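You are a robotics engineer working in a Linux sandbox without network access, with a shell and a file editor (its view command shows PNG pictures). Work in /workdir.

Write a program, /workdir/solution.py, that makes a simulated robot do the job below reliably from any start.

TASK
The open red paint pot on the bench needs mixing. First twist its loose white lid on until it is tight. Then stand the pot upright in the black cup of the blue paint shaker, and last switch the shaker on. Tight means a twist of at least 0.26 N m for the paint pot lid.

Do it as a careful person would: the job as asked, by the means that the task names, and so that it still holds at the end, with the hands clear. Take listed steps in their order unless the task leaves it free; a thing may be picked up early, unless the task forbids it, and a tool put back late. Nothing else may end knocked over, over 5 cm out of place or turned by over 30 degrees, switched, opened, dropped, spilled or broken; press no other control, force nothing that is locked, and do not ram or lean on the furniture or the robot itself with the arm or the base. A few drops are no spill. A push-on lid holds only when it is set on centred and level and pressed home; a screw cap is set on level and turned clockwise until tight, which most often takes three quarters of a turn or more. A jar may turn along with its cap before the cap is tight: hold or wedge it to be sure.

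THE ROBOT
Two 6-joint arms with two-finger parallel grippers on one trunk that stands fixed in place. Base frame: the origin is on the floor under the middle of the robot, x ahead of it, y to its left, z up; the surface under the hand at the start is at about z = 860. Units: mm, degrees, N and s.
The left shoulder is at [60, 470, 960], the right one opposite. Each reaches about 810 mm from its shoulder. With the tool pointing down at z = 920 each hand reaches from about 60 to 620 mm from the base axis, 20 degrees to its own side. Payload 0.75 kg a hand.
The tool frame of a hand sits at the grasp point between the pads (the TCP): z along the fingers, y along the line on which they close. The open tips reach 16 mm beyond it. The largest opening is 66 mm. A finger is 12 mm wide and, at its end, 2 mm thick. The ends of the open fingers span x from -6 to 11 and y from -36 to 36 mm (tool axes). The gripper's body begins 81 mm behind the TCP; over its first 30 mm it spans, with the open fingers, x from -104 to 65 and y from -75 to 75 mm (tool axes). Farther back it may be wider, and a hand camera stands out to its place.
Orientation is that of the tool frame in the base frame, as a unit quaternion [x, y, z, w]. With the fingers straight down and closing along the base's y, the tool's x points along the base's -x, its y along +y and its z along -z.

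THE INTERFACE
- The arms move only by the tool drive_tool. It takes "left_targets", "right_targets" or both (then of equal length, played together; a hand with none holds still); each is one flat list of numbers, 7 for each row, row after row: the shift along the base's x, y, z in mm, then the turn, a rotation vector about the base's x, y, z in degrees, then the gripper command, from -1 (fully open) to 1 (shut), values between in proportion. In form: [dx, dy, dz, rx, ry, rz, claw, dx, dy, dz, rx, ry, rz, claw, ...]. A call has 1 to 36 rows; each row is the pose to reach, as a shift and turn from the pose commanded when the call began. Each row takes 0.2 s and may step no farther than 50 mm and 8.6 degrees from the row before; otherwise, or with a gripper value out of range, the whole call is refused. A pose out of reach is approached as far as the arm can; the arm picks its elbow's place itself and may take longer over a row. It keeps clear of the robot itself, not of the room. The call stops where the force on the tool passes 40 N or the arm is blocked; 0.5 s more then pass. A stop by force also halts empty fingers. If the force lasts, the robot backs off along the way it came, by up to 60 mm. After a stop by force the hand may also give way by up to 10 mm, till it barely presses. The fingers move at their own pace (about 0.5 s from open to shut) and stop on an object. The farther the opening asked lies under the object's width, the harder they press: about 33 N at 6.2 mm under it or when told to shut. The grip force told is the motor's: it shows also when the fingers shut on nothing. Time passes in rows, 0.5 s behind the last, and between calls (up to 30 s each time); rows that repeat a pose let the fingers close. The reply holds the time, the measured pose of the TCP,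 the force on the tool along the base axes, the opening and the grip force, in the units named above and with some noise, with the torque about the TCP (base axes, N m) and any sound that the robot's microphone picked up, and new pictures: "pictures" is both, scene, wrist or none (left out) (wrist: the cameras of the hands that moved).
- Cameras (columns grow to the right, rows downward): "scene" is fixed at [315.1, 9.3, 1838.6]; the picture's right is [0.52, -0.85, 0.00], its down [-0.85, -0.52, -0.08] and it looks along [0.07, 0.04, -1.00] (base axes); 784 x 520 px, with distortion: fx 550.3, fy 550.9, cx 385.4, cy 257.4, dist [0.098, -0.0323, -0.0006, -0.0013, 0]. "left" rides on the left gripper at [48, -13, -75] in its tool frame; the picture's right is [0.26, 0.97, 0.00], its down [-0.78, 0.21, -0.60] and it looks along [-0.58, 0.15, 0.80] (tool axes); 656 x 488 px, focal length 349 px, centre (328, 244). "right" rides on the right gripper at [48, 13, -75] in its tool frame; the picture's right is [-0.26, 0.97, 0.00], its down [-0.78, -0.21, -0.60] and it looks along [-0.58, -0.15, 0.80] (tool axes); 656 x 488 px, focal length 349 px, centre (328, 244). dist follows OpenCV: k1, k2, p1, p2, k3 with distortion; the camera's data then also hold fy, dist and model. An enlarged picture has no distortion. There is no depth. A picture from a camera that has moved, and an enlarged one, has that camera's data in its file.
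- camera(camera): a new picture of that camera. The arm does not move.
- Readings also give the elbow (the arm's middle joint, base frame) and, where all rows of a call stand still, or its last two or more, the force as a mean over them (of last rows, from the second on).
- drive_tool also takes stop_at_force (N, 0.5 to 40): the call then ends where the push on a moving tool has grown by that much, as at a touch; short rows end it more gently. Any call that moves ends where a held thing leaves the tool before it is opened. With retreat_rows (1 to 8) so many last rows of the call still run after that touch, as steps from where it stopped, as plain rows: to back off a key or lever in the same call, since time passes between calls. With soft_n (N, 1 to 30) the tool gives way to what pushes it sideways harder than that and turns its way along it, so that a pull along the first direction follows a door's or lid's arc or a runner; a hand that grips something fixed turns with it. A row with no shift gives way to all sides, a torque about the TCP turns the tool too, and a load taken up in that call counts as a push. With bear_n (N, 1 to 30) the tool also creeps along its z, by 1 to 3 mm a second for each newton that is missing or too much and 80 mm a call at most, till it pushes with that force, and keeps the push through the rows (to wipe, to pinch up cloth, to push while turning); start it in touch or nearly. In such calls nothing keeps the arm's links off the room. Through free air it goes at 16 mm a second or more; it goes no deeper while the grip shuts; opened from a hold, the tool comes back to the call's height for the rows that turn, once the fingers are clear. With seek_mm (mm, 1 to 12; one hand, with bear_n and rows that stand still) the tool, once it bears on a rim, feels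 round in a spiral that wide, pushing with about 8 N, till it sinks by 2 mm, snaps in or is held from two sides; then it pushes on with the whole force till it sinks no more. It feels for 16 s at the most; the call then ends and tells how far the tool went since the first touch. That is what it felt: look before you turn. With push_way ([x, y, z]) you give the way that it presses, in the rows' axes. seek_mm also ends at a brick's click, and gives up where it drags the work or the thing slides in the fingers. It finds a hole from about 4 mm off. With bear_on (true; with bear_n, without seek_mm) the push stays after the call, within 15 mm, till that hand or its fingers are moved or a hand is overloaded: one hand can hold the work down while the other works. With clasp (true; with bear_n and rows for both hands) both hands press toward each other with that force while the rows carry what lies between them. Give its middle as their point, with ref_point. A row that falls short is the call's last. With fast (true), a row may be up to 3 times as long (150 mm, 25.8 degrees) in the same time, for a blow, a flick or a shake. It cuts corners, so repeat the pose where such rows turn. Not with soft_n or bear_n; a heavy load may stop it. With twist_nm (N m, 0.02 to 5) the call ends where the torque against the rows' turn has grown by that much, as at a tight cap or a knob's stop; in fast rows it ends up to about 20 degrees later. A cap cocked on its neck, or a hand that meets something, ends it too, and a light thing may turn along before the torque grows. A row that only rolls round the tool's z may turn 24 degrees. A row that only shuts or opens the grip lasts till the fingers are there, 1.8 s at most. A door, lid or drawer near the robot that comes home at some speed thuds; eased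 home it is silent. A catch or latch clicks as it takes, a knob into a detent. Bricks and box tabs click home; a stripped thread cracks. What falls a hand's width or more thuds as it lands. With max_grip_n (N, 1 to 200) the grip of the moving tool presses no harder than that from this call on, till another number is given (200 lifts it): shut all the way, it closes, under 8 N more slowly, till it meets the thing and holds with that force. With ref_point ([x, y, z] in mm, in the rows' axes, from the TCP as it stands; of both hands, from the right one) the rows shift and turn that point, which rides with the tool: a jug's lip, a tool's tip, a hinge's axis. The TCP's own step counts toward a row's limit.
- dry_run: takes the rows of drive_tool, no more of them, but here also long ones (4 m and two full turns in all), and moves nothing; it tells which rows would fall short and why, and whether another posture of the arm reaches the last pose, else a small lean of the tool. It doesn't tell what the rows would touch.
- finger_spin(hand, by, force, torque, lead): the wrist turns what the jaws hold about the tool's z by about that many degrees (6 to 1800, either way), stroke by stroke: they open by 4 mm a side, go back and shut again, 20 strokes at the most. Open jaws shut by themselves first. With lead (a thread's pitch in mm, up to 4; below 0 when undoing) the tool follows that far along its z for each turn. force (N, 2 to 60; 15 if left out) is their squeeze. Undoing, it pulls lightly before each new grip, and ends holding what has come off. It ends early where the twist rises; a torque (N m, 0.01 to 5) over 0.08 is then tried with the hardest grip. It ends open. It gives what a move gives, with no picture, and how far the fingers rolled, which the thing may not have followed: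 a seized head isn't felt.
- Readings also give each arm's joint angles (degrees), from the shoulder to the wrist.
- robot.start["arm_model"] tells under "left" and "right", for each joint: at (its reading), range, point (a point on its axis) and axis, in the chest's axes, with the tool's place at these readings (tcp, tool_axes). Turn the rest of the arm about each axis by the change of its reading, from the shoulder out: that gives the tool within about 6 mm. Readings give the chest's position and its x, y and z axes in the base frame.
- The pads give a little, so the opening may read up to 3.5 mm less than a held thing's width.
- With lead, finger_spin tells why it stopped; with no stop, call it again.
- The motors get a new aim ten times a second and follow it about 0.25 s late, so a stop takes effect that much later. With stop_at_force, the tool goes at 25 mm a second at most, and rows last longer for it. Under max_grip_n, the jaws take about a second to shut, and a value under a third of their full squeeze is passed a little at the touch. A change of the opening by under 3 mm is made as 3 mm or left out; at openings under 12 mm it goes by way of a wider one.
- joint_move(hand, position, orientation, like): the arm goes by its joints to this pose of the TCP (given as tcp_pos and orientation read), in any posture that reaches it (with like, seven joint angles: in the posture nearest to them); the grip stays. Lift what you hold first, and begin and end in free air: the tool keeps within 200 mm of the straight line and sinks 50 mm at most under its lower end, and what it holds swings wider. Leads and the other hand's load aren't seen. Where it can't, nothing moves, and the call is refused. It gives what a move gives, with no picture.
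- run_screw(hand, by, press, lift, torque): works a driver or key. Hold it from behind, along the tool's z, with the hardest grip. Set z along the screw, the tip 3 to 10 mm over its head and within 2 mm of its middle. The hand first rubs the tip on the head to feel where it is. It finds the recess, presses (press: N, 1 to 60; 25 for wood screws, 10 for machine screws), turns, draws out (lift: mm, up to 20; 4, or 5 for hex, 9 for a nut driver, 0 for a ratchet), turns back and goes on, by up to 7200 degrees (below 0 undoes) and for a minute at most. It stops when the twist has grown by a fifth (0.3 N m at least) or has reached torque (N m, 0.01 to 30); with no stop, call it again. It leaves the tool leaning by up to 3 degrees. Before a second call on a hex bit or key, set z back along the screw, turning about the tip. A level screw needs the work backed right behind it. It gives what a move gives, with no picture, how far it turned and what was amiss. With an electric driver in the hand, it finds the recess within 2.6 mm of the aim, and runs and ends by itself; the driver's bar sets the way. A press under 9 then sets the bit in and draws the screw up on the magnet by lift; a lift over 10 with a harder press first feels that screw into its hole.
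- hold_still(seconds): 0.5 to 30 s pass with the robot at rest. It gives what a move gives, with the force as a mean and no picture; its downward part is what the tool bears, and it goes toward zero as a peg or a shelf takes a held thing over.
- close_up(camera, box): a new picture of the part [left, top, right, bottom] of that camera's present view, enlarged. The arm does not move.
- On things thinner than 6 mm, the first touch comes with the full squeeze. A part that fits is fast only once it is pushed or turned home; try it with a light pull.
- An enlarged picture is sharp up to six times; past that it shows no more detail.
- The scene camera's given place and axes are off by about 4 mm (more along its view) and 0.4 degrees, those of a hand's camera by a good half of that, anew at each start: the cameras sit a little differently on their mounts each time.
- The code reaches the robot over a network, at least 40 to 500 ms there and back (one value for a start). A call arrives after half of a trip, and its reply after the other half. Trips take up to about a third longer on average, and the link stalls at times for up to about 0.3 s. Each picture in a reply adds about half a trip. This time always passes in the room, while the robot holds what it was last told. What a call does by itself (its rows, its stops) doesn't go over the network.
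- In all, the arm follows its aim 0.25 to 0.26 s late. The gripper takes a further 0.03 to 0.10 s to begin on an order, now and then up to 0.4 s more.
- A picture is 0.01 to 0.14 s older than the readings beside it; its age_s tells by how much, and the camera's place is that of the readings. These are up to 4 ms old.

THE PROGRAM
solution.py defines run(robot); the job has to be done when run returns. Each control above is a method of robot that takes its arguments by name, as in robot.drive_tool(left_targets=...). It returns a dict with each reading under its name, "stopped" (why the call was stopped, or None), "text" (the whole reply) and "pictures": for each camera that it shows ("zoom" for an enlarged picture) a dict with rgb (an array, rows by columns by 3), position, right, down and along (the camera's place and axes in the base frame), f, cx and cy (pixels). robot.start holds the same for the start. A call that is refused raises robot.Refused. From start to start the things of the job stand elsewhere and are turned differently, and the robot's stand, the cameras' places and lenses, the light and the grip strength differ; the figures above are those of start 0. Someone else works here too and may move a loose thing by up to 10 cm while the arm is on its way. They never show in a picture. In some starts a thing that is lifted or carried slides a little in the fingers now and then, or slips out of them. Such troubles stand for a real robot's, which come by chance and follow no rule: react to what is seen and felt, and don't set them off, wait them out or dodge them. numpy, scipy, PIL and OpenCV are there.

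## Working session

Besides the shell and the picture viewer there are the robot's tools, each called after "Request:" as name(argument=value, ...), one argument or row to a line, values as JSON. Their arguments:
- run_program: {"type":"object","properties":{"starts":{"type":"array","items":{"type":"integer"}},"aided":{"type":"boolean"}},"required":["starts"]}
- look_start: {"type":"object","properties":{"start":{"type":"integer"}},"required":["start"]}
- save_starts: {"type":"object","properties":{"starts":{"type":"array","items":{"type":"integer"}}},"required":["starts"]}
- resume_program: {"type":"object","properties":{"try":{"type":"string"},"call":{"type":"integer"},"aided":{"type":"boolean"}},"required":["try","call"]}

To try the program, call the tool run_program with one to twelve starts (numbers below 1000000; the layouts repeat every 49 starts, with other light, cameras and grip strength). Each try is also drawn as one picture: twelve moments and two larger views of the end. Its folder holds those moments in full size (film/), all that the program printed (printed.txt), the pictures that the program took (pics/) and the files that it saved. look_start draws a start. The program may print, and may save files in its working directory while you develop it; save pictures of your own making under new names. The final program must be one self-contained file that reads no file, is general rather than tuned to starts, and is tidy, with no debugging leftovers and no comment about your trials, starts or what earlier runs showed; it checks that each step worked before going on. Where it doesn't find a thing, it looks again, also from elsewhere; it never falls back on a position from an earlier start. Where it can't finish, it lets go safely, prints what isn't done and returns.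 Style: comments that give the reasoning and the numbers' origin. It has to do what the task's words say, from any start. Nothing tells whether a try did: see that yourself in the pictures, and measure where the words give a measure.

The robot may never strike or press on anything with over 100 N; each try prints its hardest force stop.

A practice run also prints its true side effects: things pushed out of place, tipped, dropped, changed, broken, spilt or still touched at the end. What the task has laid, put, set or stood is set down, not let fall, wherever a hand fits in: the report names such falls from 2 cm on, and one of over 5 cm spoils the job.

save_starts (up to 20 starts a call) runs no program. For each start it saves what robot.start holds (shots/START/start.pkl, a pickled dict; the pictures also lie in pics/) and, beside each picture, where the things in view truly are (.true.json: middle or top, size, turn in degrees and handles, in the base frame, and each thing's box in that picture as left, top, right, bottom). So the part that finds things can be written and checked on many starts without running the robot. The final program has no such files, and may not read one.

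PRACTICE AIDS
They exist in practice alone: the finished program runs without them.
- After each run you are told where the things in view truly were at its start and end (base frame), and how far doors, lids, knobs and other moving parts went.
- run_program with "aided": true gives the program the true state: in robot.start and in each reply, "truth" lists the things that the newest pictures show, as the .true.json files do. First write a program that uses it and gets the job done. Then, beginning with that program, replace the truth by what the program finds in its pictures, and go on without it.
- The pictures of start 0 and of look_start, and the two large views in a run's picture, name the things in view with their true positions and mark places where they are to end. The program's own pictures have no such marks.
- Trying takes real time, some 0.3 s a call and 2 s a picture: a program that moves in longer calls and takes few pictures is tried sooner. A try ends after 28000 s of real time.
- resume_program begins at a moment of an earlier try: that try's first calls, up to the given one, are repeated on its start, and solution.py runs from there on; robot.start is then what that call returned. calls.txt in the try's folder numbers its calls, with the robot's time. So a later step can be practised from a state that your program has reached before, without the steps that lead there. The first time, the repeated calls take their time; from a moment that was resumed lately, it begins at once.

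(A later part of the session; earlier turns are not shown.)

```bash
cd /workdir && cat src/a_head.py src/b_hand.py
```

```text
"""Screws the lid onto the red paint pot, stands the pot in the shaker's cup and switches the shaker on.

The left hand sets the lid on the pot and gives it a first turn, so that the pot hangs from it.
In the air the right hand holds the pot while the left one twists the lid tight. The left hand
then stands the pot in the cup and lifts the shaker's paddle to RUN.

The lid fits within 1.4 mm, but the arms' readings are off by far more. So every hand camera
picture is laid over the bench's wood grain, as the fixed camera sees it, to learn where the hand
truly is. Each round of `run` looks at the bench afresh and does what is still wanting.
Units: mm, degrees, N and N m, in the base frame unless another is named.
"""

import cv2
import numpy as np
from scipy.ndimage import map_coordinates
from scipy.optimize import minimize
from scipy.spatial.transform import Rotation

BENCH = 860.0                    # height of the bench top (task sheet)
UP = np.array([0.0, 0.0, 1.0])
WORK_X, WORK_Y = (260, 800), (-260, 520)    # the part of the bench that is searched and mapped
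TIP = 16.0                       # the fingertips reach this far past the TCP (task sheet)
OPEN = 66.0                      # largest opening (task sheet)


class Trouble(Exception):
    """A step can't be done or didn't work."""


def turn(rotvec_deg):
    return Rotation.from_rotvec(np.radians(rotvec_deg)).as_matrix()


def turn_of(matrix):
    return np.degrees(Rotation.from_matrix(matrix).as_rotvec())


def unit(v):
    return v / np.linalg.norm(v, axis=-1, keepdims=True)


def righted(axes, direction, goal=UP):
    """The axes, turned the shortest way so that their own `direction` points toward `goal`."""
    return Rotation.align_vectors([goal], [axes @ direction])[0].as_matrix() @ axes


def attitude(heading, pitch=90.0, roll=0.0):
    """Tool axes with the fingers pointing toward `heading`, `pitch` degrees under the horizontal.

    At roll 0 the hand's camera is below (or behind) the fingers, at roll 180 above them.
    """
    return turn([0, 0, heading]) @ turn([0, pitch - 90, 0]) @ np.diag([-1.0, 1, -1]) @ turn([0, 0, roll])


def blur(image, sigma):
    return cv2.GaussianBlur(image, (0, 0), sigma)


def pixels(image, uv):
    return map_coordinates(image, [uv[..., 1], uv[..., 0]], order=1, mode="nearest")


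def lattice(*axes):
    return np.stack(np.meshgrid(*axes, indexing="ij"), -1)


def climb(score, start, step):
    """The local maximum of `score` near `start`."""
    simplex = start + np.vstack([np.zeros(len(start)), np.eye(len(start)) * step])
    options = dict(initial_simplex=simplex, xatol=0.02, fatol=1e-4)
    return minimize(lambda x: -score(x), start, method="Nelder-Mead", options=options).x


# --------------------------------------------------------------------------------------------
# Pictures
# --------------------------------------------------------------------------------------------

class Picture:
    """One picture with the camera's pose; `axes` has the rows right, down and along."""

    def __init__(self, data):
        self.rgb = data["rgb"].astype(np.float32)
        self.position = np.array(data["position"], float)
        u, _, vt = np.linalg.svd(np.array([data["right"], data["down"], data["along"]], float))
        self.axes = u @ vt
        self.focal = np.array([data["f"], data.get("fy", data["f"])], float)
        self.centre = np.array([data["cx"], data["cy"]], float)
        self.dist = data.get("dist")
        self.size = np.array(self.rgb.shape[1::-1])
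        # Colour is taken as log ratios, which shadow and exposure leave nearly alone.
        logs = np.log(blur(self.rgb, 0.8) + 4)
        self.warm = logs[..., 0] - logs[..., 2]
        self.red = np.clip(logs[..., 0] - logs[..., 1], 0, 1.2)
        self.light = np.log(self.rgb @ np.float32([0.6, 0.4, 0]) + 4)
        # Wood is orange: red over green over blue. What is far greyer than most of it isn't wood.
        orange = (self.warm > 0.3) & (self.red > 0.1) & (self.red < 0.65 * self.warm) & (logs[..., 0] > 3.75)
        self.wood_warmth = float(np.median(self.warm[orange])) if orange.sum() > 500 else 0.9
        self.wood = orange & (self.warm > 0.55 * self.wood_warmth)
        self.inner_wood = cv2.erode(self.wood.astype(np.uint8), np.ones((5, 5)))
        self.grey = -np.clip(np.abs(self.warm) / self.wood_warmth, 0, 1.1)
        self.blue = np.clip(-self.warm, 0, 0.6)
        # Red paint has far more red than green and about as much blue as green; wood and yellow haven't.
        self.paint = np.minimum(self.red, 2 * self.red - self.warm)

    def moved(self, shift, rotation):
        other = object.__new__(Picture)
        other.__dict__.update(self.__dict__, position=self.position + shift, axes=self.axes @ rotation.T)
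        return other

    def _distort(self, xy):
        k1, k2, p1, p2, k3 = self.dist
        x, y = xy[..., 0], xy[..., 1]
        r = np.minimum(x * x + y * y, 2.0)      # the lens polynomial holds only near the picture
        scale = 1 + r * (k1 + r * (k2 + r * k3))
        return np.stack([x * scale + 2 * p1 * x * y + p2 * (r + 2 * x * x),
                         y * scale + 2 * p2 * x * y + p1 * (r + 2 * y * y)], -1)

    def project(self, points):
        d = (np.asarray(points, float) - self.position) @ self.axes.T
        xy = d[..., :2] / np.maximum(d[..., 2:], 1.0)
        return self.centre + self.focal * (xy if self.dist is None else self._distort(xy))

    def shows(self, points, margin=0):
        uv = self.project(points)
        return ((uv >= margin) & (uv <= self.size - 1 - margin)).all(-1)

    def drape(self, image, points, smooth=True):
        """The values of `image` at a grid of points in the room; 0 outside the picture."""
        uv = np.clip(self.project(points), -9, 2000).astype(np.float32)
        return cv2.remap(image, uv[..., 0], uv[..., 1], cv2.INTER_LINEAR if smooth else cv2.INTER_NEAREST)

    def edge_steps(self, image, points, ahead, gap):
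        """How much `image` rises across an outline, from `gap` pixels on its right to its left."""
        uv = self.project(points)
        along = unit(self.project(ahead) - uv + 1e-9)
        side = np.stack([along[..., 1], -along[..., 0]], -1) * gap
        return pixels(image, uv + side) - pixels(image, uv - side)


# --------------------------------------------------------------------------------------------
# The wood grain as a ruler
# --------------------------------------------------------------------------------------------

class BenchMap:
    """A plan of the bench's grain, made by the fixed camera.

    The hands truly lie up to 6 degrees and several mm from their readings. Laying a hand's
    picture over this plan gives that camera's true pose, in the frame of the fixed camera.
    """

    # mm per cell: the two blurs (mm) whose difference keeps the grain and drops the shading
    LEVELS = {3: (3, 12), 2: (2, 7), 1: (1, 4)}
    # What is known of a hand camera's pose beforehand: 6 mm and 3.5 degrees (task sheet).
    PRIOR = np.diag(1 / np.array([6.0] * 3 + [0.06] * 3) ** 2)

    def __init__(self, pictures):
        points = lattice(np.arange(*WORK_X), np.arange(*WORK_Y), [BENCH])[:, :, 0]
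        total = np.zeros(points.shape[:2], np.float32)
        weights = total.copy()
        for picture in pictures:
            light, seen, footprint = self._sample(picture, points, 1)
            inside = cv2.distanceTransform(seen.astype(np.uint8), cv2.DIST_L2, 3)
            weight = np.minimum(inside, 20) / footprint.astype(np.float32) ** 4     # sharpest wins
            total += light * weight
            weights += weight
        known = cv2.erode((weights > 0).astype(np.uint8), np.ones((3, 3))) > 0
        self.levels = {}
        for cell, (fine, wide) in self.LEVELS.items():
            grain = self._grain(total / (weights + 1e-9), weights > 0, fine, wide)
            self.levels[cell] = points[::cell, ::cell], grain[::cell, ::cell], known[::cell, ::cell]

    @staticmethod
    def _sample(picture, points, cell):
        d = points - picture.position
        reach = np.linalg.norm(d, axis=-1)
        facing = np.clip(d @ picture.axes[2] / reach, 0.05, 1)
        footprint = reach ** 2 / np.abs(d[..., 2]) / picture.focal[0] * facing ** 1.5   # mm per pixel
        seen = picture.drape(picture.inner_wood, points, smooth=False) > 0
        shrink = cell / np.median(footprint[seen]) if seen.any() else 1
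        light = blur(picture.light, 0.45 * shrink) if shrink > 1.3 else picture.light
        return picture.drape(light, points), seen, footprint

    @staticmethod
    def _grain(light, seen, fine, wide):
        mask = seen.astype(np.float32)

        def mean(image, sigma):
            return blur(image * mask, sigma) / (blur(mask, sigma) + 1e-4)
        band = mean(light, fine) - mean(light, wide)
        return mask * band / np.sqrt(mean(band * band, 1.2 * wide) + 0.008 ** 2)

    def _view(self, picture, cell, window=np.s_[:, :]):
        light, seen, footprint = self._sample(picture, self.levels[cell][0][window], cell)
        seen &= footprint < max(1.1 * cell, 1.6)
        fine, wide = self.LEVELS[cell]
        return self._grain(light, seen, fine / cell, wide / cell), seen

    def _guesses(self, picture, cells=25):
        """Rough poses, best first, from sliding the view over the plan at several yaws."""
        points, grain, known = self.levels[3]
        found = []
        for yaw in range(-12, 13, 3):
            turned = picture.moved(0, turn([0, 0, yaw]))
            view, seen = self._view(turned, 3)
            if seen.sum() < 200:
                continue
            match, overlap = (cv2.matchTemplate(np.pad(np.float32(a), cells), np.float32(b), cv2.TM_CCORR)
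                              for a, b in ((grain * known, view), (known, seen)))
            match /= np.sqrt(np.maximum(overlap, 0) + 100)
            slide = 3.0 * (np.array(np.unravel_index(match.argmax(), match.shape)) - cells)
            ray = points[seen].mean(0) - picture.position
            tilt = np.cross(unit(ray), unit(ray + np.append(slide, 0)))
            found.append((match.max(), turned.moved(0, turn(np.degrees(tilt)))))
        return [guess for _, guess in sorted(found, key=lambda f: -f[0])]

    def _refine(self, picture, prior, cell):
        """Gauss-Newton on the camera's six freedoms: picture, agreement and its spread in mm."""
        rows, columns = np.nonzero(self._view(picture, 3)[1] & self.levels[3][2])
        if len(rows) < 150:
            return picture, 0.0, np.inf
        window = tuple(slice(max(0, 3 * k.min() - 15) // cell, (3 * k.max() + 15) // cell) for k in (rows, columns))
        points, grain, known = (layer[window] for layer in self.levels[cell])
        for _ in range(8):
            view, seen = self._view(picture, cell, window)
            use = known & (cv2.erode(seen.astype(np.uint8), np.ones((3, 3))) > 0)
            if use.sum() < 100:
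                return picture, 0.0, np.inf
            # Patches that don't correlate (shadows of the arms, things that stand up) count little.
            both, plan, own = (blur(a * use, 5 / cell + 1)[use] for a in (grain * view, grain ** 2, view ** 2))
            agreement = both / np.sqrt(plan * own + 1e-6)
            miss = (view - grain)[use]
            weight = np.clip(agreement + 0.1, 0.05, 1) ** 3 / (1 + miss ** 2) * cell ** 2 / 30
            gx, gy = (g[use] for g in np.gradient((grain + view) / 2, cell))
            ray = points[use] - picture.position
            push = np.stack([gx, gy, -(gx * ray[:, 0] + gy * ray[:, 1]) / ray[:, 2]], 1)
            jacobian = np.hstack([push, np.cross(ray, push)])
            normal = (jacobian.T * weight) @ jacobian + self.PRIOR
            off = np.append(picture.position - prior.position, np.radians(turn_of(picture.axes.T @ prior.axes)))
            step = 1.3 * np.linalg.solve(normal, jacobian.T @ (weight * miss) - self.PRIOR @ off)
            picture = picture.moved(step[:3], turn(np.degrees(step[3:])))
            if np.abs(step[:3]).max() < 0.08 * cell and np.abs(step[3:]).max() < 5e-4 * cell:
                break
        return picture, float(agreement.mean()), float(np.sqrt(np.diag(np.linalg.inv(normal))[:3].max()))

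    def locate(self, picture):
        """The picture with its true pose, or None if it shows too little grain that fits."""
        best = max((self._refine(start, picture, 3) for start in [picture] + self._guesses(picture)[:3]),
                   key=lambda result: result[1])
        for cell in (2, 1):
            best = self._refine(best[0], picture, cell)
        # A right fit agrees by 0.5 or more and a chance fit by about 0.25.
        return best[0] if best[1] > 0.42 and best[2] < 2.5 else None


# --------------------------------------------------------------------------------------------
# The hands
# --------------------------------------------------------------------------------------------

class Arm:
    """Kinematics from robot.start["arm_model"]; the third of its seven joints is fixed."""

    def __init__(self, model, chest, chest_axes):
        frame = np.array(chest_axes, float).T
        self.zero = np.array(model["at"], float)
        self.limits = np.array(model["range"], float)
        self.points = chest + np.array(model["point"]) @ frame.T
        self.axes = np.array(model["axis"]) @ frame.T
        self.tcp = chest + frame @ model["tcp"]
        self.tool = frame @ Rotation.from_matrix(np.array(model["tool_axes"]).T).as_matrix()
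        self.shoulder = self.points[1]

    def forward(self, joints):
        """TCP, tool axes, and the tool's motion (mm and degrees) per degree of each joint."""
        rotation, shift, points, axes = np.eye(3), np.zeros(3), [], []
        for point, axis, angle in zip(self.points, self.axes, joints - self.zero):
            points.append(rotation @ point + shift)
            axes.append(rotation @ axis)
            rotation = rotation @ turn(axis * angle)
            shift = points[-1] - rotation @ point
        tcp = rotation @ self.tcp + shift
        jacobian = np.hstack([np.radians(np.cross(axes, tcp - points)), axes]).T
        return tcp, rotation @ self.tool, jacobian

    def inverse(self, position, axes, joints):
        """The joints, near the given ones, that come closest to a pose, and the miss in mm."""
        scale = np.array([1, 1, 1, 3.5, 3.5, 3.5])      # mm per degree at 200 mm, the hand's length
        for _ in range(60):
            tcp, tool, jacobian = self.forward(joints)
            miss = scale * np.append(position - tcp, turn_of(axes @ tool.T))
            if np.linalg.norm(miss) < 0.05:
                break
            jacobian = jacobian * scale[:, None]
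            step = np.linalg.solve(jacobian.T @ jacobian + 0.02 * np.eye(7), jacobian.T @ miss)
            joints = np.clip(joints + step / max(1, np.abs(step).max() / 12), *self.limits.T)
        return joints, np.linalg.norm(miss)

    def heading(self, position):
        d = position[:2] - self.shoulder[:2]
        return np.degrees(np.arctan2(d[1], d[0]))

    def distance(self, position):
        return np.linalg.norm(position[:2] - self.shoulder[:2])


def finger_outline(width):
    """Points on the outline of both fingertips in the tool frame, each with one a bit farther on.

    A tip's end spans x from -1 to 9.5 mm; the two edges that run back from it were triangulated.
    """
    points, ahead = [], []
    for side in (-1, 1):
        near, far = np.array([[9.5, side * width / 2, TIP], [-1.0, side * width / 2, TIP]])
        corners = [near + [2.1, side * 9.6, -15], near, far, far + [-5.3, side * 1.3, -15]][::-side]
        for a, b in zip(corners, corners[1:]):
            share = np.linspace(0.15, 0.85, 8)[:, None]
            points.append(a + (b - a) * share)
            ahead.append(a + (b - a) * (share + 0.05))
    return np.vstack(points), np.vstack(ahead)


class Hand:
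    """One arm, commanded by the true pose of its tool as far as that is known."""

    # Degrees by which each joint trails its command through friction; set a little low, so that
    # making up for it never overshoots.
    SLACK = np.array([0.10, 0.70, 0.0, 0.33, 0.08, 0.10, 0.15])
    # Degrees by which each joint's zero may be off (the wrist makes the task sheet's 2 to 6), and
    # the mm and degrees of a hand's error that the zeros don't explain.
    ZEROS = np.diag(np.array([1.0, 1, 0, 1, 2.5, 2.5, 2.5]) ** 2)
    UNEXPLAINED = np.diag(np.array([5.0, 5, 3, 0.5, 0.5, 0.5]) ** 2)

    def __init__(self, cell, side):
        start = cell.robot.start
        self.cell, self.side = cell, side
        self.arm = Arm(start["arm_model"][side], np.array(start["chest position"]), start["chest axes"])
        self.opening = OPEN                  # the opening that is asked for
        self.shift = np.zeros(3)             # true minus read position
        self.tilt = np.eye(3)                # turn from the read to the true axes
        self.zeros = np.zeros(7)             # true minus read joint angles
        self.posture = self.joints           # the joints for which shift and tilt hold
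        self.located = False                 # whether the last look showed where the hand is
        # The commanded axes. A hand that reads within its sag of upright was told to be upright.
        self.aim = self.read_pose[1]
        if np.linalg.norm(turn_of(self.aim @ attitude(0).T)) < 2:
            self.aim = attitude(0)
        self.mount = None                    # the camera's true place in the tool frame

    def reading(self, name):
        return np.array(self.cell.last[f"{self.side}_{name}"], float)

    @property
    def read_pose(self):
        return self.reading("tcp_pos"), Rotation.from_quat(self.reading("orientation")).as_matrix()

    @property
    def position(self):
        return self.read_pose[0] + self.shift

    @property
    def axes(self):
        return self.tilt @ self.read_pose[1]

    @property
    def joints(self):
        return self.reading("joint angles")

    @property
    def width(self):
        return float(self.reading("width"))

    @property
    def holding(self):
        return self.opening == 0 and self.width > 20

    @property
    def upright(self):
        return self.axes[2, 2] < -0.988       # within 9 degrees

    @property
    def twist(self):
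        """The torque, in N m, against a clockwise roll."""
        return float(-self.reading("wrist_torque") @ self.axes[:, 2])

    def solve(self, position, axes, joints=None):
        return self.arm.inverse(position - self.shift, self.tilt.T @ axes, self.joints if joints is None else joints)

    # ---- seeing

    def find_mount(self, picture):
        """Finds where the camera sits on its mount, from the dark fingertips in its picture."""
        tcp, axes = self.read_pose
        points, ahead = (p @ axes.T + tcp for p in finger_outline(self.width))

        def score(offset, image, gap):
            offset = (offset @ axes.T)[..., None, :]
            return np.tanh(1.5 * picture.edge_steps(image, points - offset, ahead - offset, gap)).mean(-1)
        logs = np.log(picture.rgb[..., 0] + 10)
        fine = np.arange(-9, 9.1, 0.75)      # the mount is off by some 2 mm, more along its view
        offsets = lattice(fine, fine, fine[::2]).reshape(-1, 3)
        offset = offsets[score(offsets, blur(logs, 1.5), 2.5).argmax()]
        sharp = blur(picture.rgb[..., 0], 0.9) / 100
        offset = climb(lambda x: score(x, sharp, 0.8), offset, 0.7)
        self.mount = axes.T @ (picture.position - tcp) + offset

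    def glance(self):
        """A picture with the camera's pose as far as it is known."""
        picture = Picture(self.cell.call("camera", camera=self.side)["pictures"][self.side])
        return picture.moved(self.position + self.axes @ self.mount - picture.position, self.tilt)

    def look(self):
        """A picture with the camera's true pose. Where it shows the bench, the hand learns from it."""
        picture = self.glance()
        fitted = self.cell.map.locate(picture)
        self.located = False
        if fitted is None:
            return picture
        change = fitted.axes.T @ picture.axes
        tilt = turn(turn_of(change @ self.tilt))      # rounding mustn't pile up
        shift = fitted.position - tilt @ self.read_pose[1] @ self.mount - self.read_pose[0]
        if np.abs(shift - self.shift).max() > 35 or np.linalg.norm(turn_of(change)) > 14:      # a false fit
            return picture
        self.shift, self.tilt, self.posture, self.located = shift, tilt, self.joints, True
        jacobian = self.arm.forward(self.joints)[2]
        self.zeros = self.ZEROS @ jacobian.T @ np.linalg.solve(jacobian @ self.ZEROS @ jacobian.T + self.UNEXPLAINED,
                                                               np.append(shift, turn_of(tilt)))
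        return fitted

    def foresee(self, joints):
        """Carries the hand's known error over to another posture, where it may differ by 40 mm."""
        change = (self.arm.forward(joints)[2] - self.arm.forward(self.posture)[2]) @ self.zeros
        self.shift, self.tilt, self.posture = self.shift + change[:3], turn(change[3:]) @ self.tilt, joints

    def touched(self, z):
        """Learns from the fingertips' touch at the height z how far they are from the camera.

        The pictures give the camera's direction from the tips well, but its distance only to 3 mm.
        """
        tips = self.position + finger_outline(self.width)[0] @ self.axes.T
        ray = self.axes @ (TIP * UP - self.mount)
        error = ray * (z - tips[:, 2].min()) / ray[2]
        self.mount, self.shift = self.mount - self.axes.T @ error, self.shift + error

    # ---- moving

    def drive(self, steps, **options):
        """Plays rows of shifts and turns with the present opening."""
        claw = 1 - 2 * self.opening / OPEN
        rows = [float(value) for step in steps for value in (*step, claw)]
        stopped = self.cell.call("drive_tool", pictures="none", **{f"{self.side}_targets": rows}, **options)["stopped"]
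        self.aim = turn(steps[-1][3:]) @ self.aim
        # Rows that stop or fall short leave the command where the hand is; sag and a press make 4 degrees.
        if stopped or np.linalg.norm(turn_of(self.aim @ self.read_pose[1].T)) > 6:
            self.aim = self.read_pose[1]
        if stopped:
            raise Trouble(stopped)

    def _slack(self, joints, change):
        return self.arm.forward(joints)[2] @ (self.SLACK * np.sign(change) * (np.abs(change) > 0.04))

    def move(self, position, axes=None, speed=35.0):
        """One straight move, `speed` mm a row.

        The rows lead each joint by its slack and give that back at the end, so that the joints
        are left unstrained and don't creep on.
        """
        axes = self.axes if axes is None else axes
        way = self.miss(position, axes)
        count = int(np.clip(np.ceil(max(np.linalg.norm(way[:3]) / speed, np.linalg.norm(way[3:]) / 7)), 1, 33))
        # The slack that counts is that of each joint's last way of turning.
        joints = self.arm.inverse(*self.read_pose, self.joints)[0]
        for share in np.linspace(0, 1 - 1 / count, 1 + count // 3 + (count > 1))[1:]:
            joints = self.solve(self.position + share * way[:3], turn(share * way[3:]) @ self.axes, joints)[0]
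        end = self.solve(position, axes, joints)[0]
        slack = self._slack(end, end - joints)
        self.foresee(end)
        way = self.miss(position, axes)
        # The tool sags from its command about the base's axes, whichever way it is turned.
        swing = self.aim @ self.axes.T @ way[3:]
        shares = np.append(np.arange(1, count + 1) / count, [1, 1, 1])
        leads = np.append(np.minimum(1, 3 * shares[:-1]), 0)
        self.drive([np.append(share * way[:3] + lead * slack[:3],
                              turn_of(turn(lead * slack[3:]) @ turn(share * swing)))
                    for share, lead in zip(shares, leads)])

    def hover(self, point, place, axes, height):
        """Brings a point of the tool over a place, tipped back by as much as `sink` tips it forward."""
        hinge = unit(np.cross(place - self.arm.shoulder, UP))
        tipped = turn(hinge * np.degrees(height / self.arm.distance(place))) @ axes
        self.settle(place + height * UP - tipped @ point, tipped, across=2, height=3, speed=20)

    def sink(self, point, place, across=1.0):
        """Lowers a point of the tool to a place just below; gives the height left if it is stopped.

        The shoulder gives the drop, a third of a degree a step. Every move scatters by half a
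        millimetre, so each step also steers sideways with the wrist, which sticks least.
        """
        # What the shoulder is told and doesn't do, presses; this many degrees make about 4.5 N.
        limit = self.arm.distance(place) / 480
        lead, owed, sunk, waits = self.SLACK[1], -1.3 * limit, 0.0, 0      # it sticks longest at first
        for _ in range(80):
            miss = place - self.position - self.axes @ point
            if miss[2] > -0.7 or owed > limit:
                break
            waits = waits + 1 if np.hypot(*miss[:2]) > across and waits < 2 and miss[2] > -18 else 0
            jacobian, change = self.arm.forward(self.joints)[2], np.zeros(7)
            change[1] = 0 if waits else min(0.33, (miss[2] - 0.5) / jacobian[2, 1])
            change[4:6] = np.linalg.solve(jacobian[:2, 4:6], 0.8 * miss[:2] - jacobian[:2, 1] * change[1])
            slack = self._slack(self.joints, change * [0, 0, 0, 0, 1, 1, 0])
            step = jacobian @ change
            expected = self.position[2] + step[2]
            if not waits:
                step, lead = step + jacobian[:, 1] * lead, 0
            self.drive([(step + slack) * share for share in (0.5, 1, 1)] + [step])
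            done = change[1] + (self.position[2] - expected) / jacobian[2, 1]
            sunk += done
            owed = 0 if done > 0.13 and sunk > 0.4 and not waits else owed + change[1] - done
        if not lead:
            self.swing(-self.SLACK[1] - max(owed, 0))
        return -miss[2]

    def swing(self, angle):
        """Tells the shoulder alone to go down by this angle."""
        step = self.arm.forward(self.joints)[2][:, 1] * angle
        self.drive([step / 2, step])

    def roll(self, angle, step=20.0, rest=1):
        """Turns the last joint alone, clockwise as seen from the wrist."""
        parts = int(np.ceil(abs(angle) / 170))          # a row's turn can't pass half a turn
        for _ in range(parts):
            count = int(np.ceil(abs(angle) / parts / step))
            shares = np.append(np.arange(1, count + 1) / count, np.ones(rest))
            self.drive([np.append(np.zeros(3), share * angle / parts * self.aim[:, 2]) for share in shares])

    def wind(self, reading):
        """Rolls till the last joint has this reading; it falls in a clockwise turn."""
        self.roll(self.joints[6] - reading)

    def miss(self, position, axes):
        return np.append(position - self.position, turn_of(axes @ self.axes.T))

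    def settle(self, position, axes, across=1.5, height=2.0, speed=35.0):
        """Moves, and corrects till the readings are within `across` and `height` mm of the aim."""
        for _ in range(8):
            miss = self.miss(position, axes)
            if np.hypot(*miss[:2]) < across and abs(miss[2]) < height and np.linalg.norm(miss[3:]) < 1:
                return
            self.move(position, axes, speed)
        if np.linalg.norm(self.miss(position, axes)) > 6:
            raise Trouble(f"the {self.side} hand doesn't get to its place")

    def grip(self, opening, **options):
        self.opening = opening
        self.drive([np.zeros(6)] * 2, **options)
```

```bash
cd /workdir && cat src/c_round.py src/d_cell.py; cat src/z_debug.py; cat b.sh; cat /tmp/k.py; cat src/x_probe.py src/x_model.py
```

```text
# --------------------------------------------------------------------------------------------
# Finding things by their outlines
# --------------------------------------------------------------------------------------------

# Sizes in mm, measured in the pictures against the bench.
LID_RADIUS, LID_HEIGHT = 15.0, 13.0
POT_RADIUS, POT_HEIGHT = 16.0, 44.0
MOUTH_RADIUS = 10.2                 # where the red paint meets the white neck
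LID_RESTS, LID_SEATED = 46.0, 42.7  # the lid's middle over the pot's foot: just set on, and tight
CUP_FLOOR, CUP_MIDDLE, CUP_RIM = BENCH + 70, BENCH + 77, BENCH + 84
LEVEL = np.eye(3)[:2]


def ring(radius, axis=UP, count=48):
    """A circle round an axis, anticlockwise as seen from its tip."""
    first = unit(np.cross(axis, [0.3, 1.0, 0.1]))
    angles = np.linspace(0, 2 * np.pi, count, endpoint=False)[:, None]
    return radius * (first * np.cos(angles) + np.cross(axis, first) * np.sin(angles))


def rounded_box(half_x, half_y, corner, count=64):
    """A level rectangle with round corners, anticlockwise."""
    rays = ring(1.0, count=count)
    inner = np.array([half_x - corner, half_y - corner, 0])
    points = rays * (half_x + half_y)
    for _ in range(20):
        points -= rays * (np.linalg.norm(np.maximum(np.abs(points) - inner, 0), axis=1, keepdims=True) - corner)
    return points


CUP_OUTLINE, SHAKER_OUTLINE = rounded_box(23.1, 23.1, 18.6), rounded_box(53, 49, 13)


def outline_steps(picture, image, middles, rim, height, gap, axis=UP):
    """How much higher `image` is inside than outside, all round the outlines of upright prisms."""
    points = np.asarray(middles)[..., None, :] + rim
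    along = np.roll(rim, -1, 0) - np.roll(rim, 1, 0)
    # On the side that faces the camera the outline is the lower rim, elsewhere the upper.
    facing = ((picture.position - points) * np.cross(along, axis)).sum(-1, keepdims=True) > 0
    points = points + np.where(facing, -0.5, 0.5) * height * axis
    return picture.edge_steps(image, points, points + 0.1 * along, gap)


def lid_score(picture, middles, gap=2.0):
    """Near 1 where a colourless drum of the lid's size stands against wood or red paint."""
    steps = outline_steps(picture, picture.grey, middles, ring(LID_RADIUS), LID_HEIGHT, gap)
    return np.tanh(1.5 * gap * steps).mean(-1)


def near_lid_score(picture, middles, gap=2.0, axis=UP, radius=LID_RADIUS):
    """The same for a lid at the fingers, where anything may lie behind it: any edge counts."""
    grey, light = (outline_steps(picture, image, middles, ring(radius, axis), LID_HEIGHT, gap, axis)
                   for image in (picture.grey, picture.light))
    return np.tanh(gap * (1.5 * grey + np.abs(light))).mean(-1)


def mouth_score(picture, middles, gap=2.0):
    """Near 1 where red paint, which a glare may turn pale, shows in the neck of an open pot."""
    edge = np.tanh(2 * gap * outline_steps(picture, picture.red, middles, ring(MOUTH_RADIUS), 0, gap)).mean(-1)
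    # Paint is even to 7 %; the red letters of a display are not.
    disc = np.vstack([ring(radius, count=12) for radius in (2.5, 5, 7.5)])
    light = pixels(picture.light, picture.project(np.asarray(middles)[..., None, :] + disc))
    spread = np.median(np.abs(light - np.median(light, -1, keepdims=True)), -1)
    return edge - 4 * np.maximum(spread - 0.07, 0)


def cup_score(picture, middles, gap=2.0, yaw=0.0):
    """Near 1 where the black cup, a rounded square, stands against the blue shaker."""
    rim = CUP_OUTLINE @ turn([0, 0, yaw]).T
    return np.tanh(-2 * gap * outline_steps(picture, picture.blue, middles, rim, 9.0, gap)).mean(-1)


def foot_score(picture, middles, gap=2.0, axis=UP):
    """Near 1 where the near edge of the pot's foot shows against the cup or the shaker."""
    rim = ring(POT_RADIUS - 0.5, axis)
    near = unit(rim) @ unit(np.cross(np.cross(axis, picture.position - np.reshape(middles, (-1, 3))[0]), axis)) > 0.3
    steps = outline_steps(picture, picture.light, middles, rim, 0, gap, axis)
    return np.tanh(gap * steps[..., near]).mean(-1)


def body_score(picture, feet, gap=2.0):
    """Near 1 where the red pot, seen from the side, shows its foot and its flanks beside the label."""
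    side = unit(np.cross(UP, picture.position - np.reshape(feet, (-1, 3)).mean(0)))
    angles = np.radians(np.linspace(-84, 84, 16))[:, None]
    foot = POT_RADIUS * (side * np.sin(angles) + np.cross(side, UP) * np.cos(angles))
    rise = np.append(np.arange(1, 6), np.arange(22, 35, 1.5))[:, None] * UP
    line = np.vstack([foot[0] + rise[::-1], foot, foot[-1] + rise])
    points = np.asarray(feet)[..., None, :] + line
    paint, light = (picture.edge_steps(image, points, points + 0.1 * np.gradient(line, axis=0), gap)
                    for image in (picture.paint, picture.light))
    return (np.tanh(2 * paint + 0.6 * np.abs(light)) * picture.shows(points)).mean(-1)


def redness(picture, lid):
    """How red the pot under this lid is, on its reddest ring, as its label may cover most of it."""
    rim = ring(POT_RADIUS)
    rim = rim[rim @ unit((picture.position - lid) * [1, 1, 0]) > 0.3 * POT_RADIUS]
    rings = picture.project(lid + rim + np.arange(-42, -6)[:, None, None] * UP)
    return float(np.median(pixels(picture.paint, rings), axis=1).max())


def rate(score, picture, places, gap, **shape):
    """The scores of many places, taken in batches to spare memory."""
    batches = np.array_split(places, len(places) // 1000 + 1)
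    return np.concatenate([score(picture, batch, gap, **shape) for batch in batches])


def fit(score, picture, guess, reach, directions=LEVEL, **shape):
    """The best place within `reach` mm of the guess along the given directions, and its score."""
    step = max(0.8, reach / 30)
    offsets = lattice(*[np.arange(-reach, reach + 0.1, step)] * len(directions)).reshape(-1, len(directions))
    offsets = offsets[np.linalg.norm(offsets @ directions, axis=1) < reach + step]
    best = offsets[rate(score, picture, guess + offsets @ directions, 2.5 * step, **shape).argmax()]
    best = guess + climb(lambda x: score(picture, guess + x @ directions, 1.0, **shape), best, 0.5) @ directions
    return best, float(score(picture, best, **shape))


def fit_in_space(score, picture, guess, reach, **shape):
    """`fit` across the camera's view and, in longer steps, along it.

    Only a thing's size tells its distance, which a shadow can mimic, so a change of that must pay for itself.
    """
    ray = unit(guess - picture.position)
    side = unit(np.cross(ray, picture.axes[1]))

    def net_score(picture, places, gap=2.0):
        return score(picture, places, gap, **shape) - 0.07 * np.abs((places - guess) @ ray) / reach
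    return fit(net_score, picture, guess, reach, np.array([side, np.cross(ray, side), 2.5 * ray]))


def scan(score, pictures, z, least):
    """All places on the bench, at the height z, that score at least `least`; the best first."""
    grid = lattice(np.arange(*WORK_X, 2.0), np.arange(*WORK_Y, 2.0), [z]).reshape(-1, 3)
    found = []
    for picture in pictures:
        places = grid[picture.shows(grid, 25)]
        places = places[pixels(picture.inner_wood, picture.project(places)) == 0]
        # The pot's neck is only 2 mm thick, so what is promising gets a grid twice as fine.
        places = places[rate(score, picture, places, 3.0) > 0.2]
        places = (places[:, None] + lattice([-0.5, 0.5], [-0.5, 0.5], [0]).reshape(-1, 3)).reshape(-1, 3)
        scores = rate(score, picture, places, 3.0)
        while len(scores) and scores.max() > least - 0.15:
            guess = places[scores.argmax()]
            found.append(fit(score, picture, guess, 2))
            scores[np.linalg.norm(places - guess, axis=1) < LID_RADIUS] = -1
    best = []
    for place, value in sorted(found, key=lambda f: -f[1]):
        if value >= least and all(np.linalg.norm(place - other) > LID_RADIUS for other, _ in best):
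            best.append((place, value))
    return [place for place, _ in best]


def shaker_yaw(picture, cup):
    """How the shaker is turned, from its blue outline. The cup sits 8 mm behind its middle."""
    def score(x, gap):
        rim = (SHAKER_OUTLINE - [8, 0, 0]) @ turn([0, 0, x[2]]).T
        middle = [cup[0] + x[0], cup[1] + x[1], BENCH + 33]
        return np.tanh(2 * gap * outline_steps(picture, picture.blue, middle, rim, 38, gap)).mean()
    rough = max(np.arange(-90.0, 90, 2), key=lambda yaw: score([0, 0, yaw], 6))
    return climb(lambda x: score(x, 3), np.array([0, 0, rough]), 1.5)[2]


# --------------------------------------------------------------------------------------------
# The workplace
# --------------------------------------------------------------------------------------------

class Cell:
    """The two hands and the fixed camera."""

    def __init__(self, robot):
        self.robot, self.last = robot, robot.start
        self.clicks = 0
        self.scene = Picture(robot.start["pictures"]["scene"])
        self.left, self.right = Hand(self, "left"), Hand(self, "right")
        for hand in (self.left, self.right):
            hand.find_mount(Picture(robot.start["pictures"][hand.side]))
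        self.views, self.map = [], None

    def call(self, name, **arguments):
        try:
            reply = getattr(self.robot, name)(**arguments)
        except self.robot.Refused as refusal:
            raise Trouble(f"{name} was refused: {refusal}") from refusal
        if "left_tcp_pos" in reply:
            self.last = reply
        self.clicks += "click" in reply["text"]
        return reply

    def close_up(self, point, half_width):
        half = half_width * self.scene.focal[0] / np.linalg.norm(self.scene.position - point) * np.array([1, 0.8])
        middle = self.scene.project(point)
        box = np.clip([middle - half, middle + half], 0, self.scene.size).ravel()
        return Picture(self.call("close_up", camera="scene", box=[int(edge) for edge in box])["pictures"]["zoom"])

    def survey(self):
        """Six close-ups, of about half a millimetre a pixel, that cover the work area."""
        self.views = [self.close_up(np.array([x, y, BENCH]), 210) for x in (370, 600) for y in (-100, 120, 340)]
        self.map = self.map or BenchMap(self.views)

    def clutter(self, points):
        """1 where no close-up shows bare wood under a point, else 0."""
        below = points * [1, 1, 0] + BENCH * UP
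        bare = [view.shows(below) * pixels(view.wood.astype(np.float32), view.project(below)) for view in self.views]
        return 1 - np.max(bare, axis=0)


# ---- development tracing (goes to trace.txt)
import builtins
np.set_printoptions(precision=1,suppress=True,linewidth=200)
_n=[0]; _job=[None]; _f=open('trace.txt','w')
def log(*a,**k): builtins.print(*a,file=_f,flush=True,**k)
def print(*a,**k): builtins.print(*a,**k); log('!!',*a,**k)
_call=Cell.call
def call(self,name,**k):
    r=_call(self,name,**k); _n[0]+=1
    extra=[l for l in r['text'].split('\n') if not l.startswith(('left_','right_','chest','clock','left joints','right joints','stops so far')) and 'times; it has' not in l and l!='taken' and l.strip()]
    if extra: log('  [%d %s]'%(_n[0],name),extra)
    if 'truth' in r and r.get('pictures') and name=='camera':
        log('        truth',[(t['name'][6:],t['centre'],t['yaw'],t['tilt']) for t in r['truth'] if t['name'] in('paint pot','paint pot lid') and np.hypot(*(np.array(t['centre'])-self.left.position)[:2])<35])
    return r
Cell.call=call
_fit=fit
def fit(score,picture,guess,reach,*a,**k):
    p,v=_fit(score,picture,guess,reach,*a,**k)
    if reach!=2: log('      fit',score.__name__,p,'d',p-guess,round(v,2))
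    return p,v
_red=redness
def redness(*a):
    v=_red(*a); log('      red',round(v,2)); return v
_look=Hand.look
_fits=[]
_bfit=BenchMap._refine
def bfit(self,p,prior,cell):
    r=_bfit(self,p,prior,cell)
    if cell==1: _fits.append('(%.2f %.1f)'%r[1:])
    return r
BenchMap._refine=bfit
def look(self):
    _fits.clear(); s=self.shift
    p=_look(self); log('    look',_n[0],self.side,*_fits,'' if s is not self.shift else 'STALE','at',self.position,'shift',self.shift,'tilt',turn_of(self.tilt),'w',self.width); return p
Hand.look=look
_grip=Hand.grip
def grip(self,o,**k):
    _grip(self,o,**k)
    if o==0: log('    grip',self.side,self.width,'F',self.reading('finger_force'),'at',self.position)
Hand.grip=grip
_touched=Hand.touched
def touched(self,z):
    m=self.mount; _touched(self,z); log('    touched',self.mount-m)
Hand.touched=touched
def trace(cls,name,after=None):
    f=getattr(cls,name)
    def g(self,*a,**k):
        n=_n[0]
        if after is None: log('>',name,n,'t=%.0f'%_job[0].cell.last['clock'] if _job[0] else '',*[x for x in a if np.size(x)<4])
        r=f(self,*a,**k)
        if after: 
            s=after(self,r,a,_n[0]-n)
            if s: log('    '+name,s)
        return r
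    setattr(cls,name,g)
for m in 'survey find_lid pick start_thread to_meeting hold_body release_body regrip tighten stand_in_cup switch_on'.split(): trace(Job,m)
trace(Job,'see_lid',lambda s,r,a,n:'seat %s r %.2f'%(s.seat,s.radius))
trace(Job,'find_shaker',lambda s,r,a,n:'yaw %.1f'%s.yaw)
trace(Hand,'settle',lambda s,r,a,n:'n=%d miss %s'%(n,s.miss(a[0],a[1])) if n>4 else '')
trace(Hand,'sink',lambda s,r,a,n:'left %.1f n=%d miss %s'%(r,n,(a[1]-s.position-s.axes@a[0])[:2]))
_roll=Hand.roll
def roll(self,angle,**k):
    _roll(self,angle,**k)
    if 0<angle<13: log('(%d %.2f)'%(self.joints[6],self.twist),end='')
Hand.roll=roll
_init=Job.__init__
def init(self,robot): _init(self,robot); _job[0]=self
Job.__init__=init
_drive=Hand.drive
def drive(self,steps,**k):
    try: _drive(self,steps,**k)
    finally:
        if self.opening in(0,34) and self.width<36 and self.position[2]<935 and self.position[0]>480 and _job[0].stood: log('      sw',self.position,'F',self.reading('contact_force'),'w',self.width,'elbow %.0f'%self.joints[3])
Hand.drive=drive
_grip2=Hand.grip
def grip(self,o,**k):
    if o==50 and 'truth' in self.cell.last:
        r=self.cell.robot.camera(camera='left'); log('    release',[(t['centre'],t['tilt']) for t in r['truth'] if t['name']=='paint pot' and t['centre'][2]>930])
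    _grip2(self,o,**k)
Hand.grip=grip
#!/bin/bash
cd /workdir; ./build.sh src/a_head.py src/b_hand.py src/c_round.py src/d_cell.py src/e_job.py "$@"
import pickle,sys
exec(open('/workdir/src/a_head.py').read()+open('/workdir/src/b_hand.py').read())
s=pickle.load(open('/workdir/shots/0/start.pkl','rb'))
arm=Arm(s['arm_model']['left'],np.array(s['chest position']),s['chest axes'])
for cup in ([608,-20],[658,30],[608,30],[658,80],[608,80]):
    paddle=np.array(cup+[937.])+[-84,-28,-51.5]
    for pitch in range(66,45,-3):
        along=attitude(arm.heading(paddle)+15,pitch)[:,2]
        across=unit(np.array([0,1.,0])-along*along[1]); axes=np.stack([np.cross(across,along),across,along],1)
        grasp=paddle-axes@[4,0,8]
        j,m=arm.inverse(grasp,axes,np.array([45.,45,0,60,0,50,45]))
        if m<1 and j[3]>42: break
    p=grasp+14*UP; out=[]
    for b,r in ((0,0),(60,0),(30,45),(40,25),(45,20),(50,15),(35,20),(30,15)):
        q=p-b*along+r*UP; jj,m=arm.inverse(q,axes,j)
        inward=unit(arm.shoulder[:2]-q[:2]); j2,m2=arm.inverse(np.append(q[:2]+25*inward,1030),axes,jj)
        out.append('(%d,%d):%.0f/%.0f'%(b,r,jj[3],j2[3]))
    j0,_=arm.inverse(grasp-90*along+50*UP,axes,j); j1,_=arm.inverse(grasp-70*along,axes,j)
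    print(cup,pitch,'grasp %.0f'%j[3],'approach %.0f %.0f'%(j0[3],j1[3]),*out)


import pickle
class Stub:
    def __init__(self, robot):
        self.last = robot.start
        self.real = robot
        class R: pass
        self.robot = R(); self.robot.start = dict(robot.start)
        self.robot.start.setdefault("arm_model", MODEL)
    def call(self, name, **k):
        r = getattr(self.real, name)(**k)
        if "left_tcp_pos" in r: self.last = r
        return r
def run(robot):
    cell = Stub(robot); left = Hand(cell, "left"); left.aim = left.read_pose[1]
    along = left.axes[:, 2]
    def show(tag):
        r = robot.camera(camera="scene")
        print(tag, left.position, [(t["centre"], t.get("yaw")) for t in r.get("truth", []) if t["name"] == "paint pot lid" and t["centre"][0] > 450 and t["centre"][2] < 920])
    left.grip(OPENING, max_grip_n=200)
    left.move(left.position - BACK * along + RISE * UP, speed=15)
    show("retreat")
    inward = unit(left.arm.shoulder[:2] - left.position[:2])
    left.move(np.append(left.position[:2] + 25 * inward, 1030))
    left.move(np.array([250.0, 470, 1160]), attitude(0))
    show("parked")

MODEL = {'left': {'at': [49.32, 1.43, 0.0, 77.5, 0.07, 101.6, 49.18], 'range': [[-175.0, 175.0], [-104.0, 70.0], [0.0, 0.0], [2.0, 178.0], [-175.0, 175.0], [-105.0, 126.0], [-175.0, 175.0]], 'point': [[60.0, 470.0, -48.0], [60.0, 470.0, 0.0], [60.0, 470.0, 0.0], [103.7, 419.2, 298.4], [231.6, 270.3, 336.8], [295.6, 195.9, 356.0], [294.9, 196.5, 251.3]], 'axis': [[0.0, 0.0, -1.0], [0.7584, 0.6518, 0.0], [0.0, 0.0, 0.0], [0.7584, 0.6518, 0.0], [-0.6397, 0.7443, -0.192], [0.7585, 0.6516, -0.0012], [0.0069, -0.0063, 1.0]], 'slides': [False, False, False, False, False, False, False], 'tcp': [294.3, 197.1, 156.3], 'tool_axes': [[-1.0, 0.0018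, 0.0061], [0.0019, 1.0, 0.0063], [-0.0061, 0.0063, -1.0]]}, 'right': {'at': [60.97, 24.44, 0.0, 44.83, -0.01, 111.39, 60.75], 'range': [[-175.0, 175.0], [-104.0, 70.0], [0.0, 0.0], [2.0, 178.0], [-175.0, 175.0], [-105.0, 126.0], [-175.0, 175.0]], 'point': [[60.0, -470.0, -48.1], [60.0, -470.0, 0.0], [60.0, -470.0, 0.0], [146.5, -314.1, 248.5], [237.3, -150.5, 319.3], [282.7, -68.8, 354.7], [282.1, -69.8, 250.0]], 'axis': [[0.0, 0.0, 1.0], [-0.8743, 0.4853, 0.0], [0.0, 0.0, 0.0], [-0.8743, 0.4853, 0.0], [0.4539, 0.8177, 0.354], [-0.8743, 0.4854, -0.0001], [-0.0054, -0.01, -0.9999]], 'slides': [False, False, False, False, False, False, False], 'tcp': [281.7, -70.8, 155.0], 'tool_axes': [[-1.0, -0.003, 0.0046], [-0.003, 0.9999, -0.01], [-0.0046, -0.01, -0.9999]]}}
```

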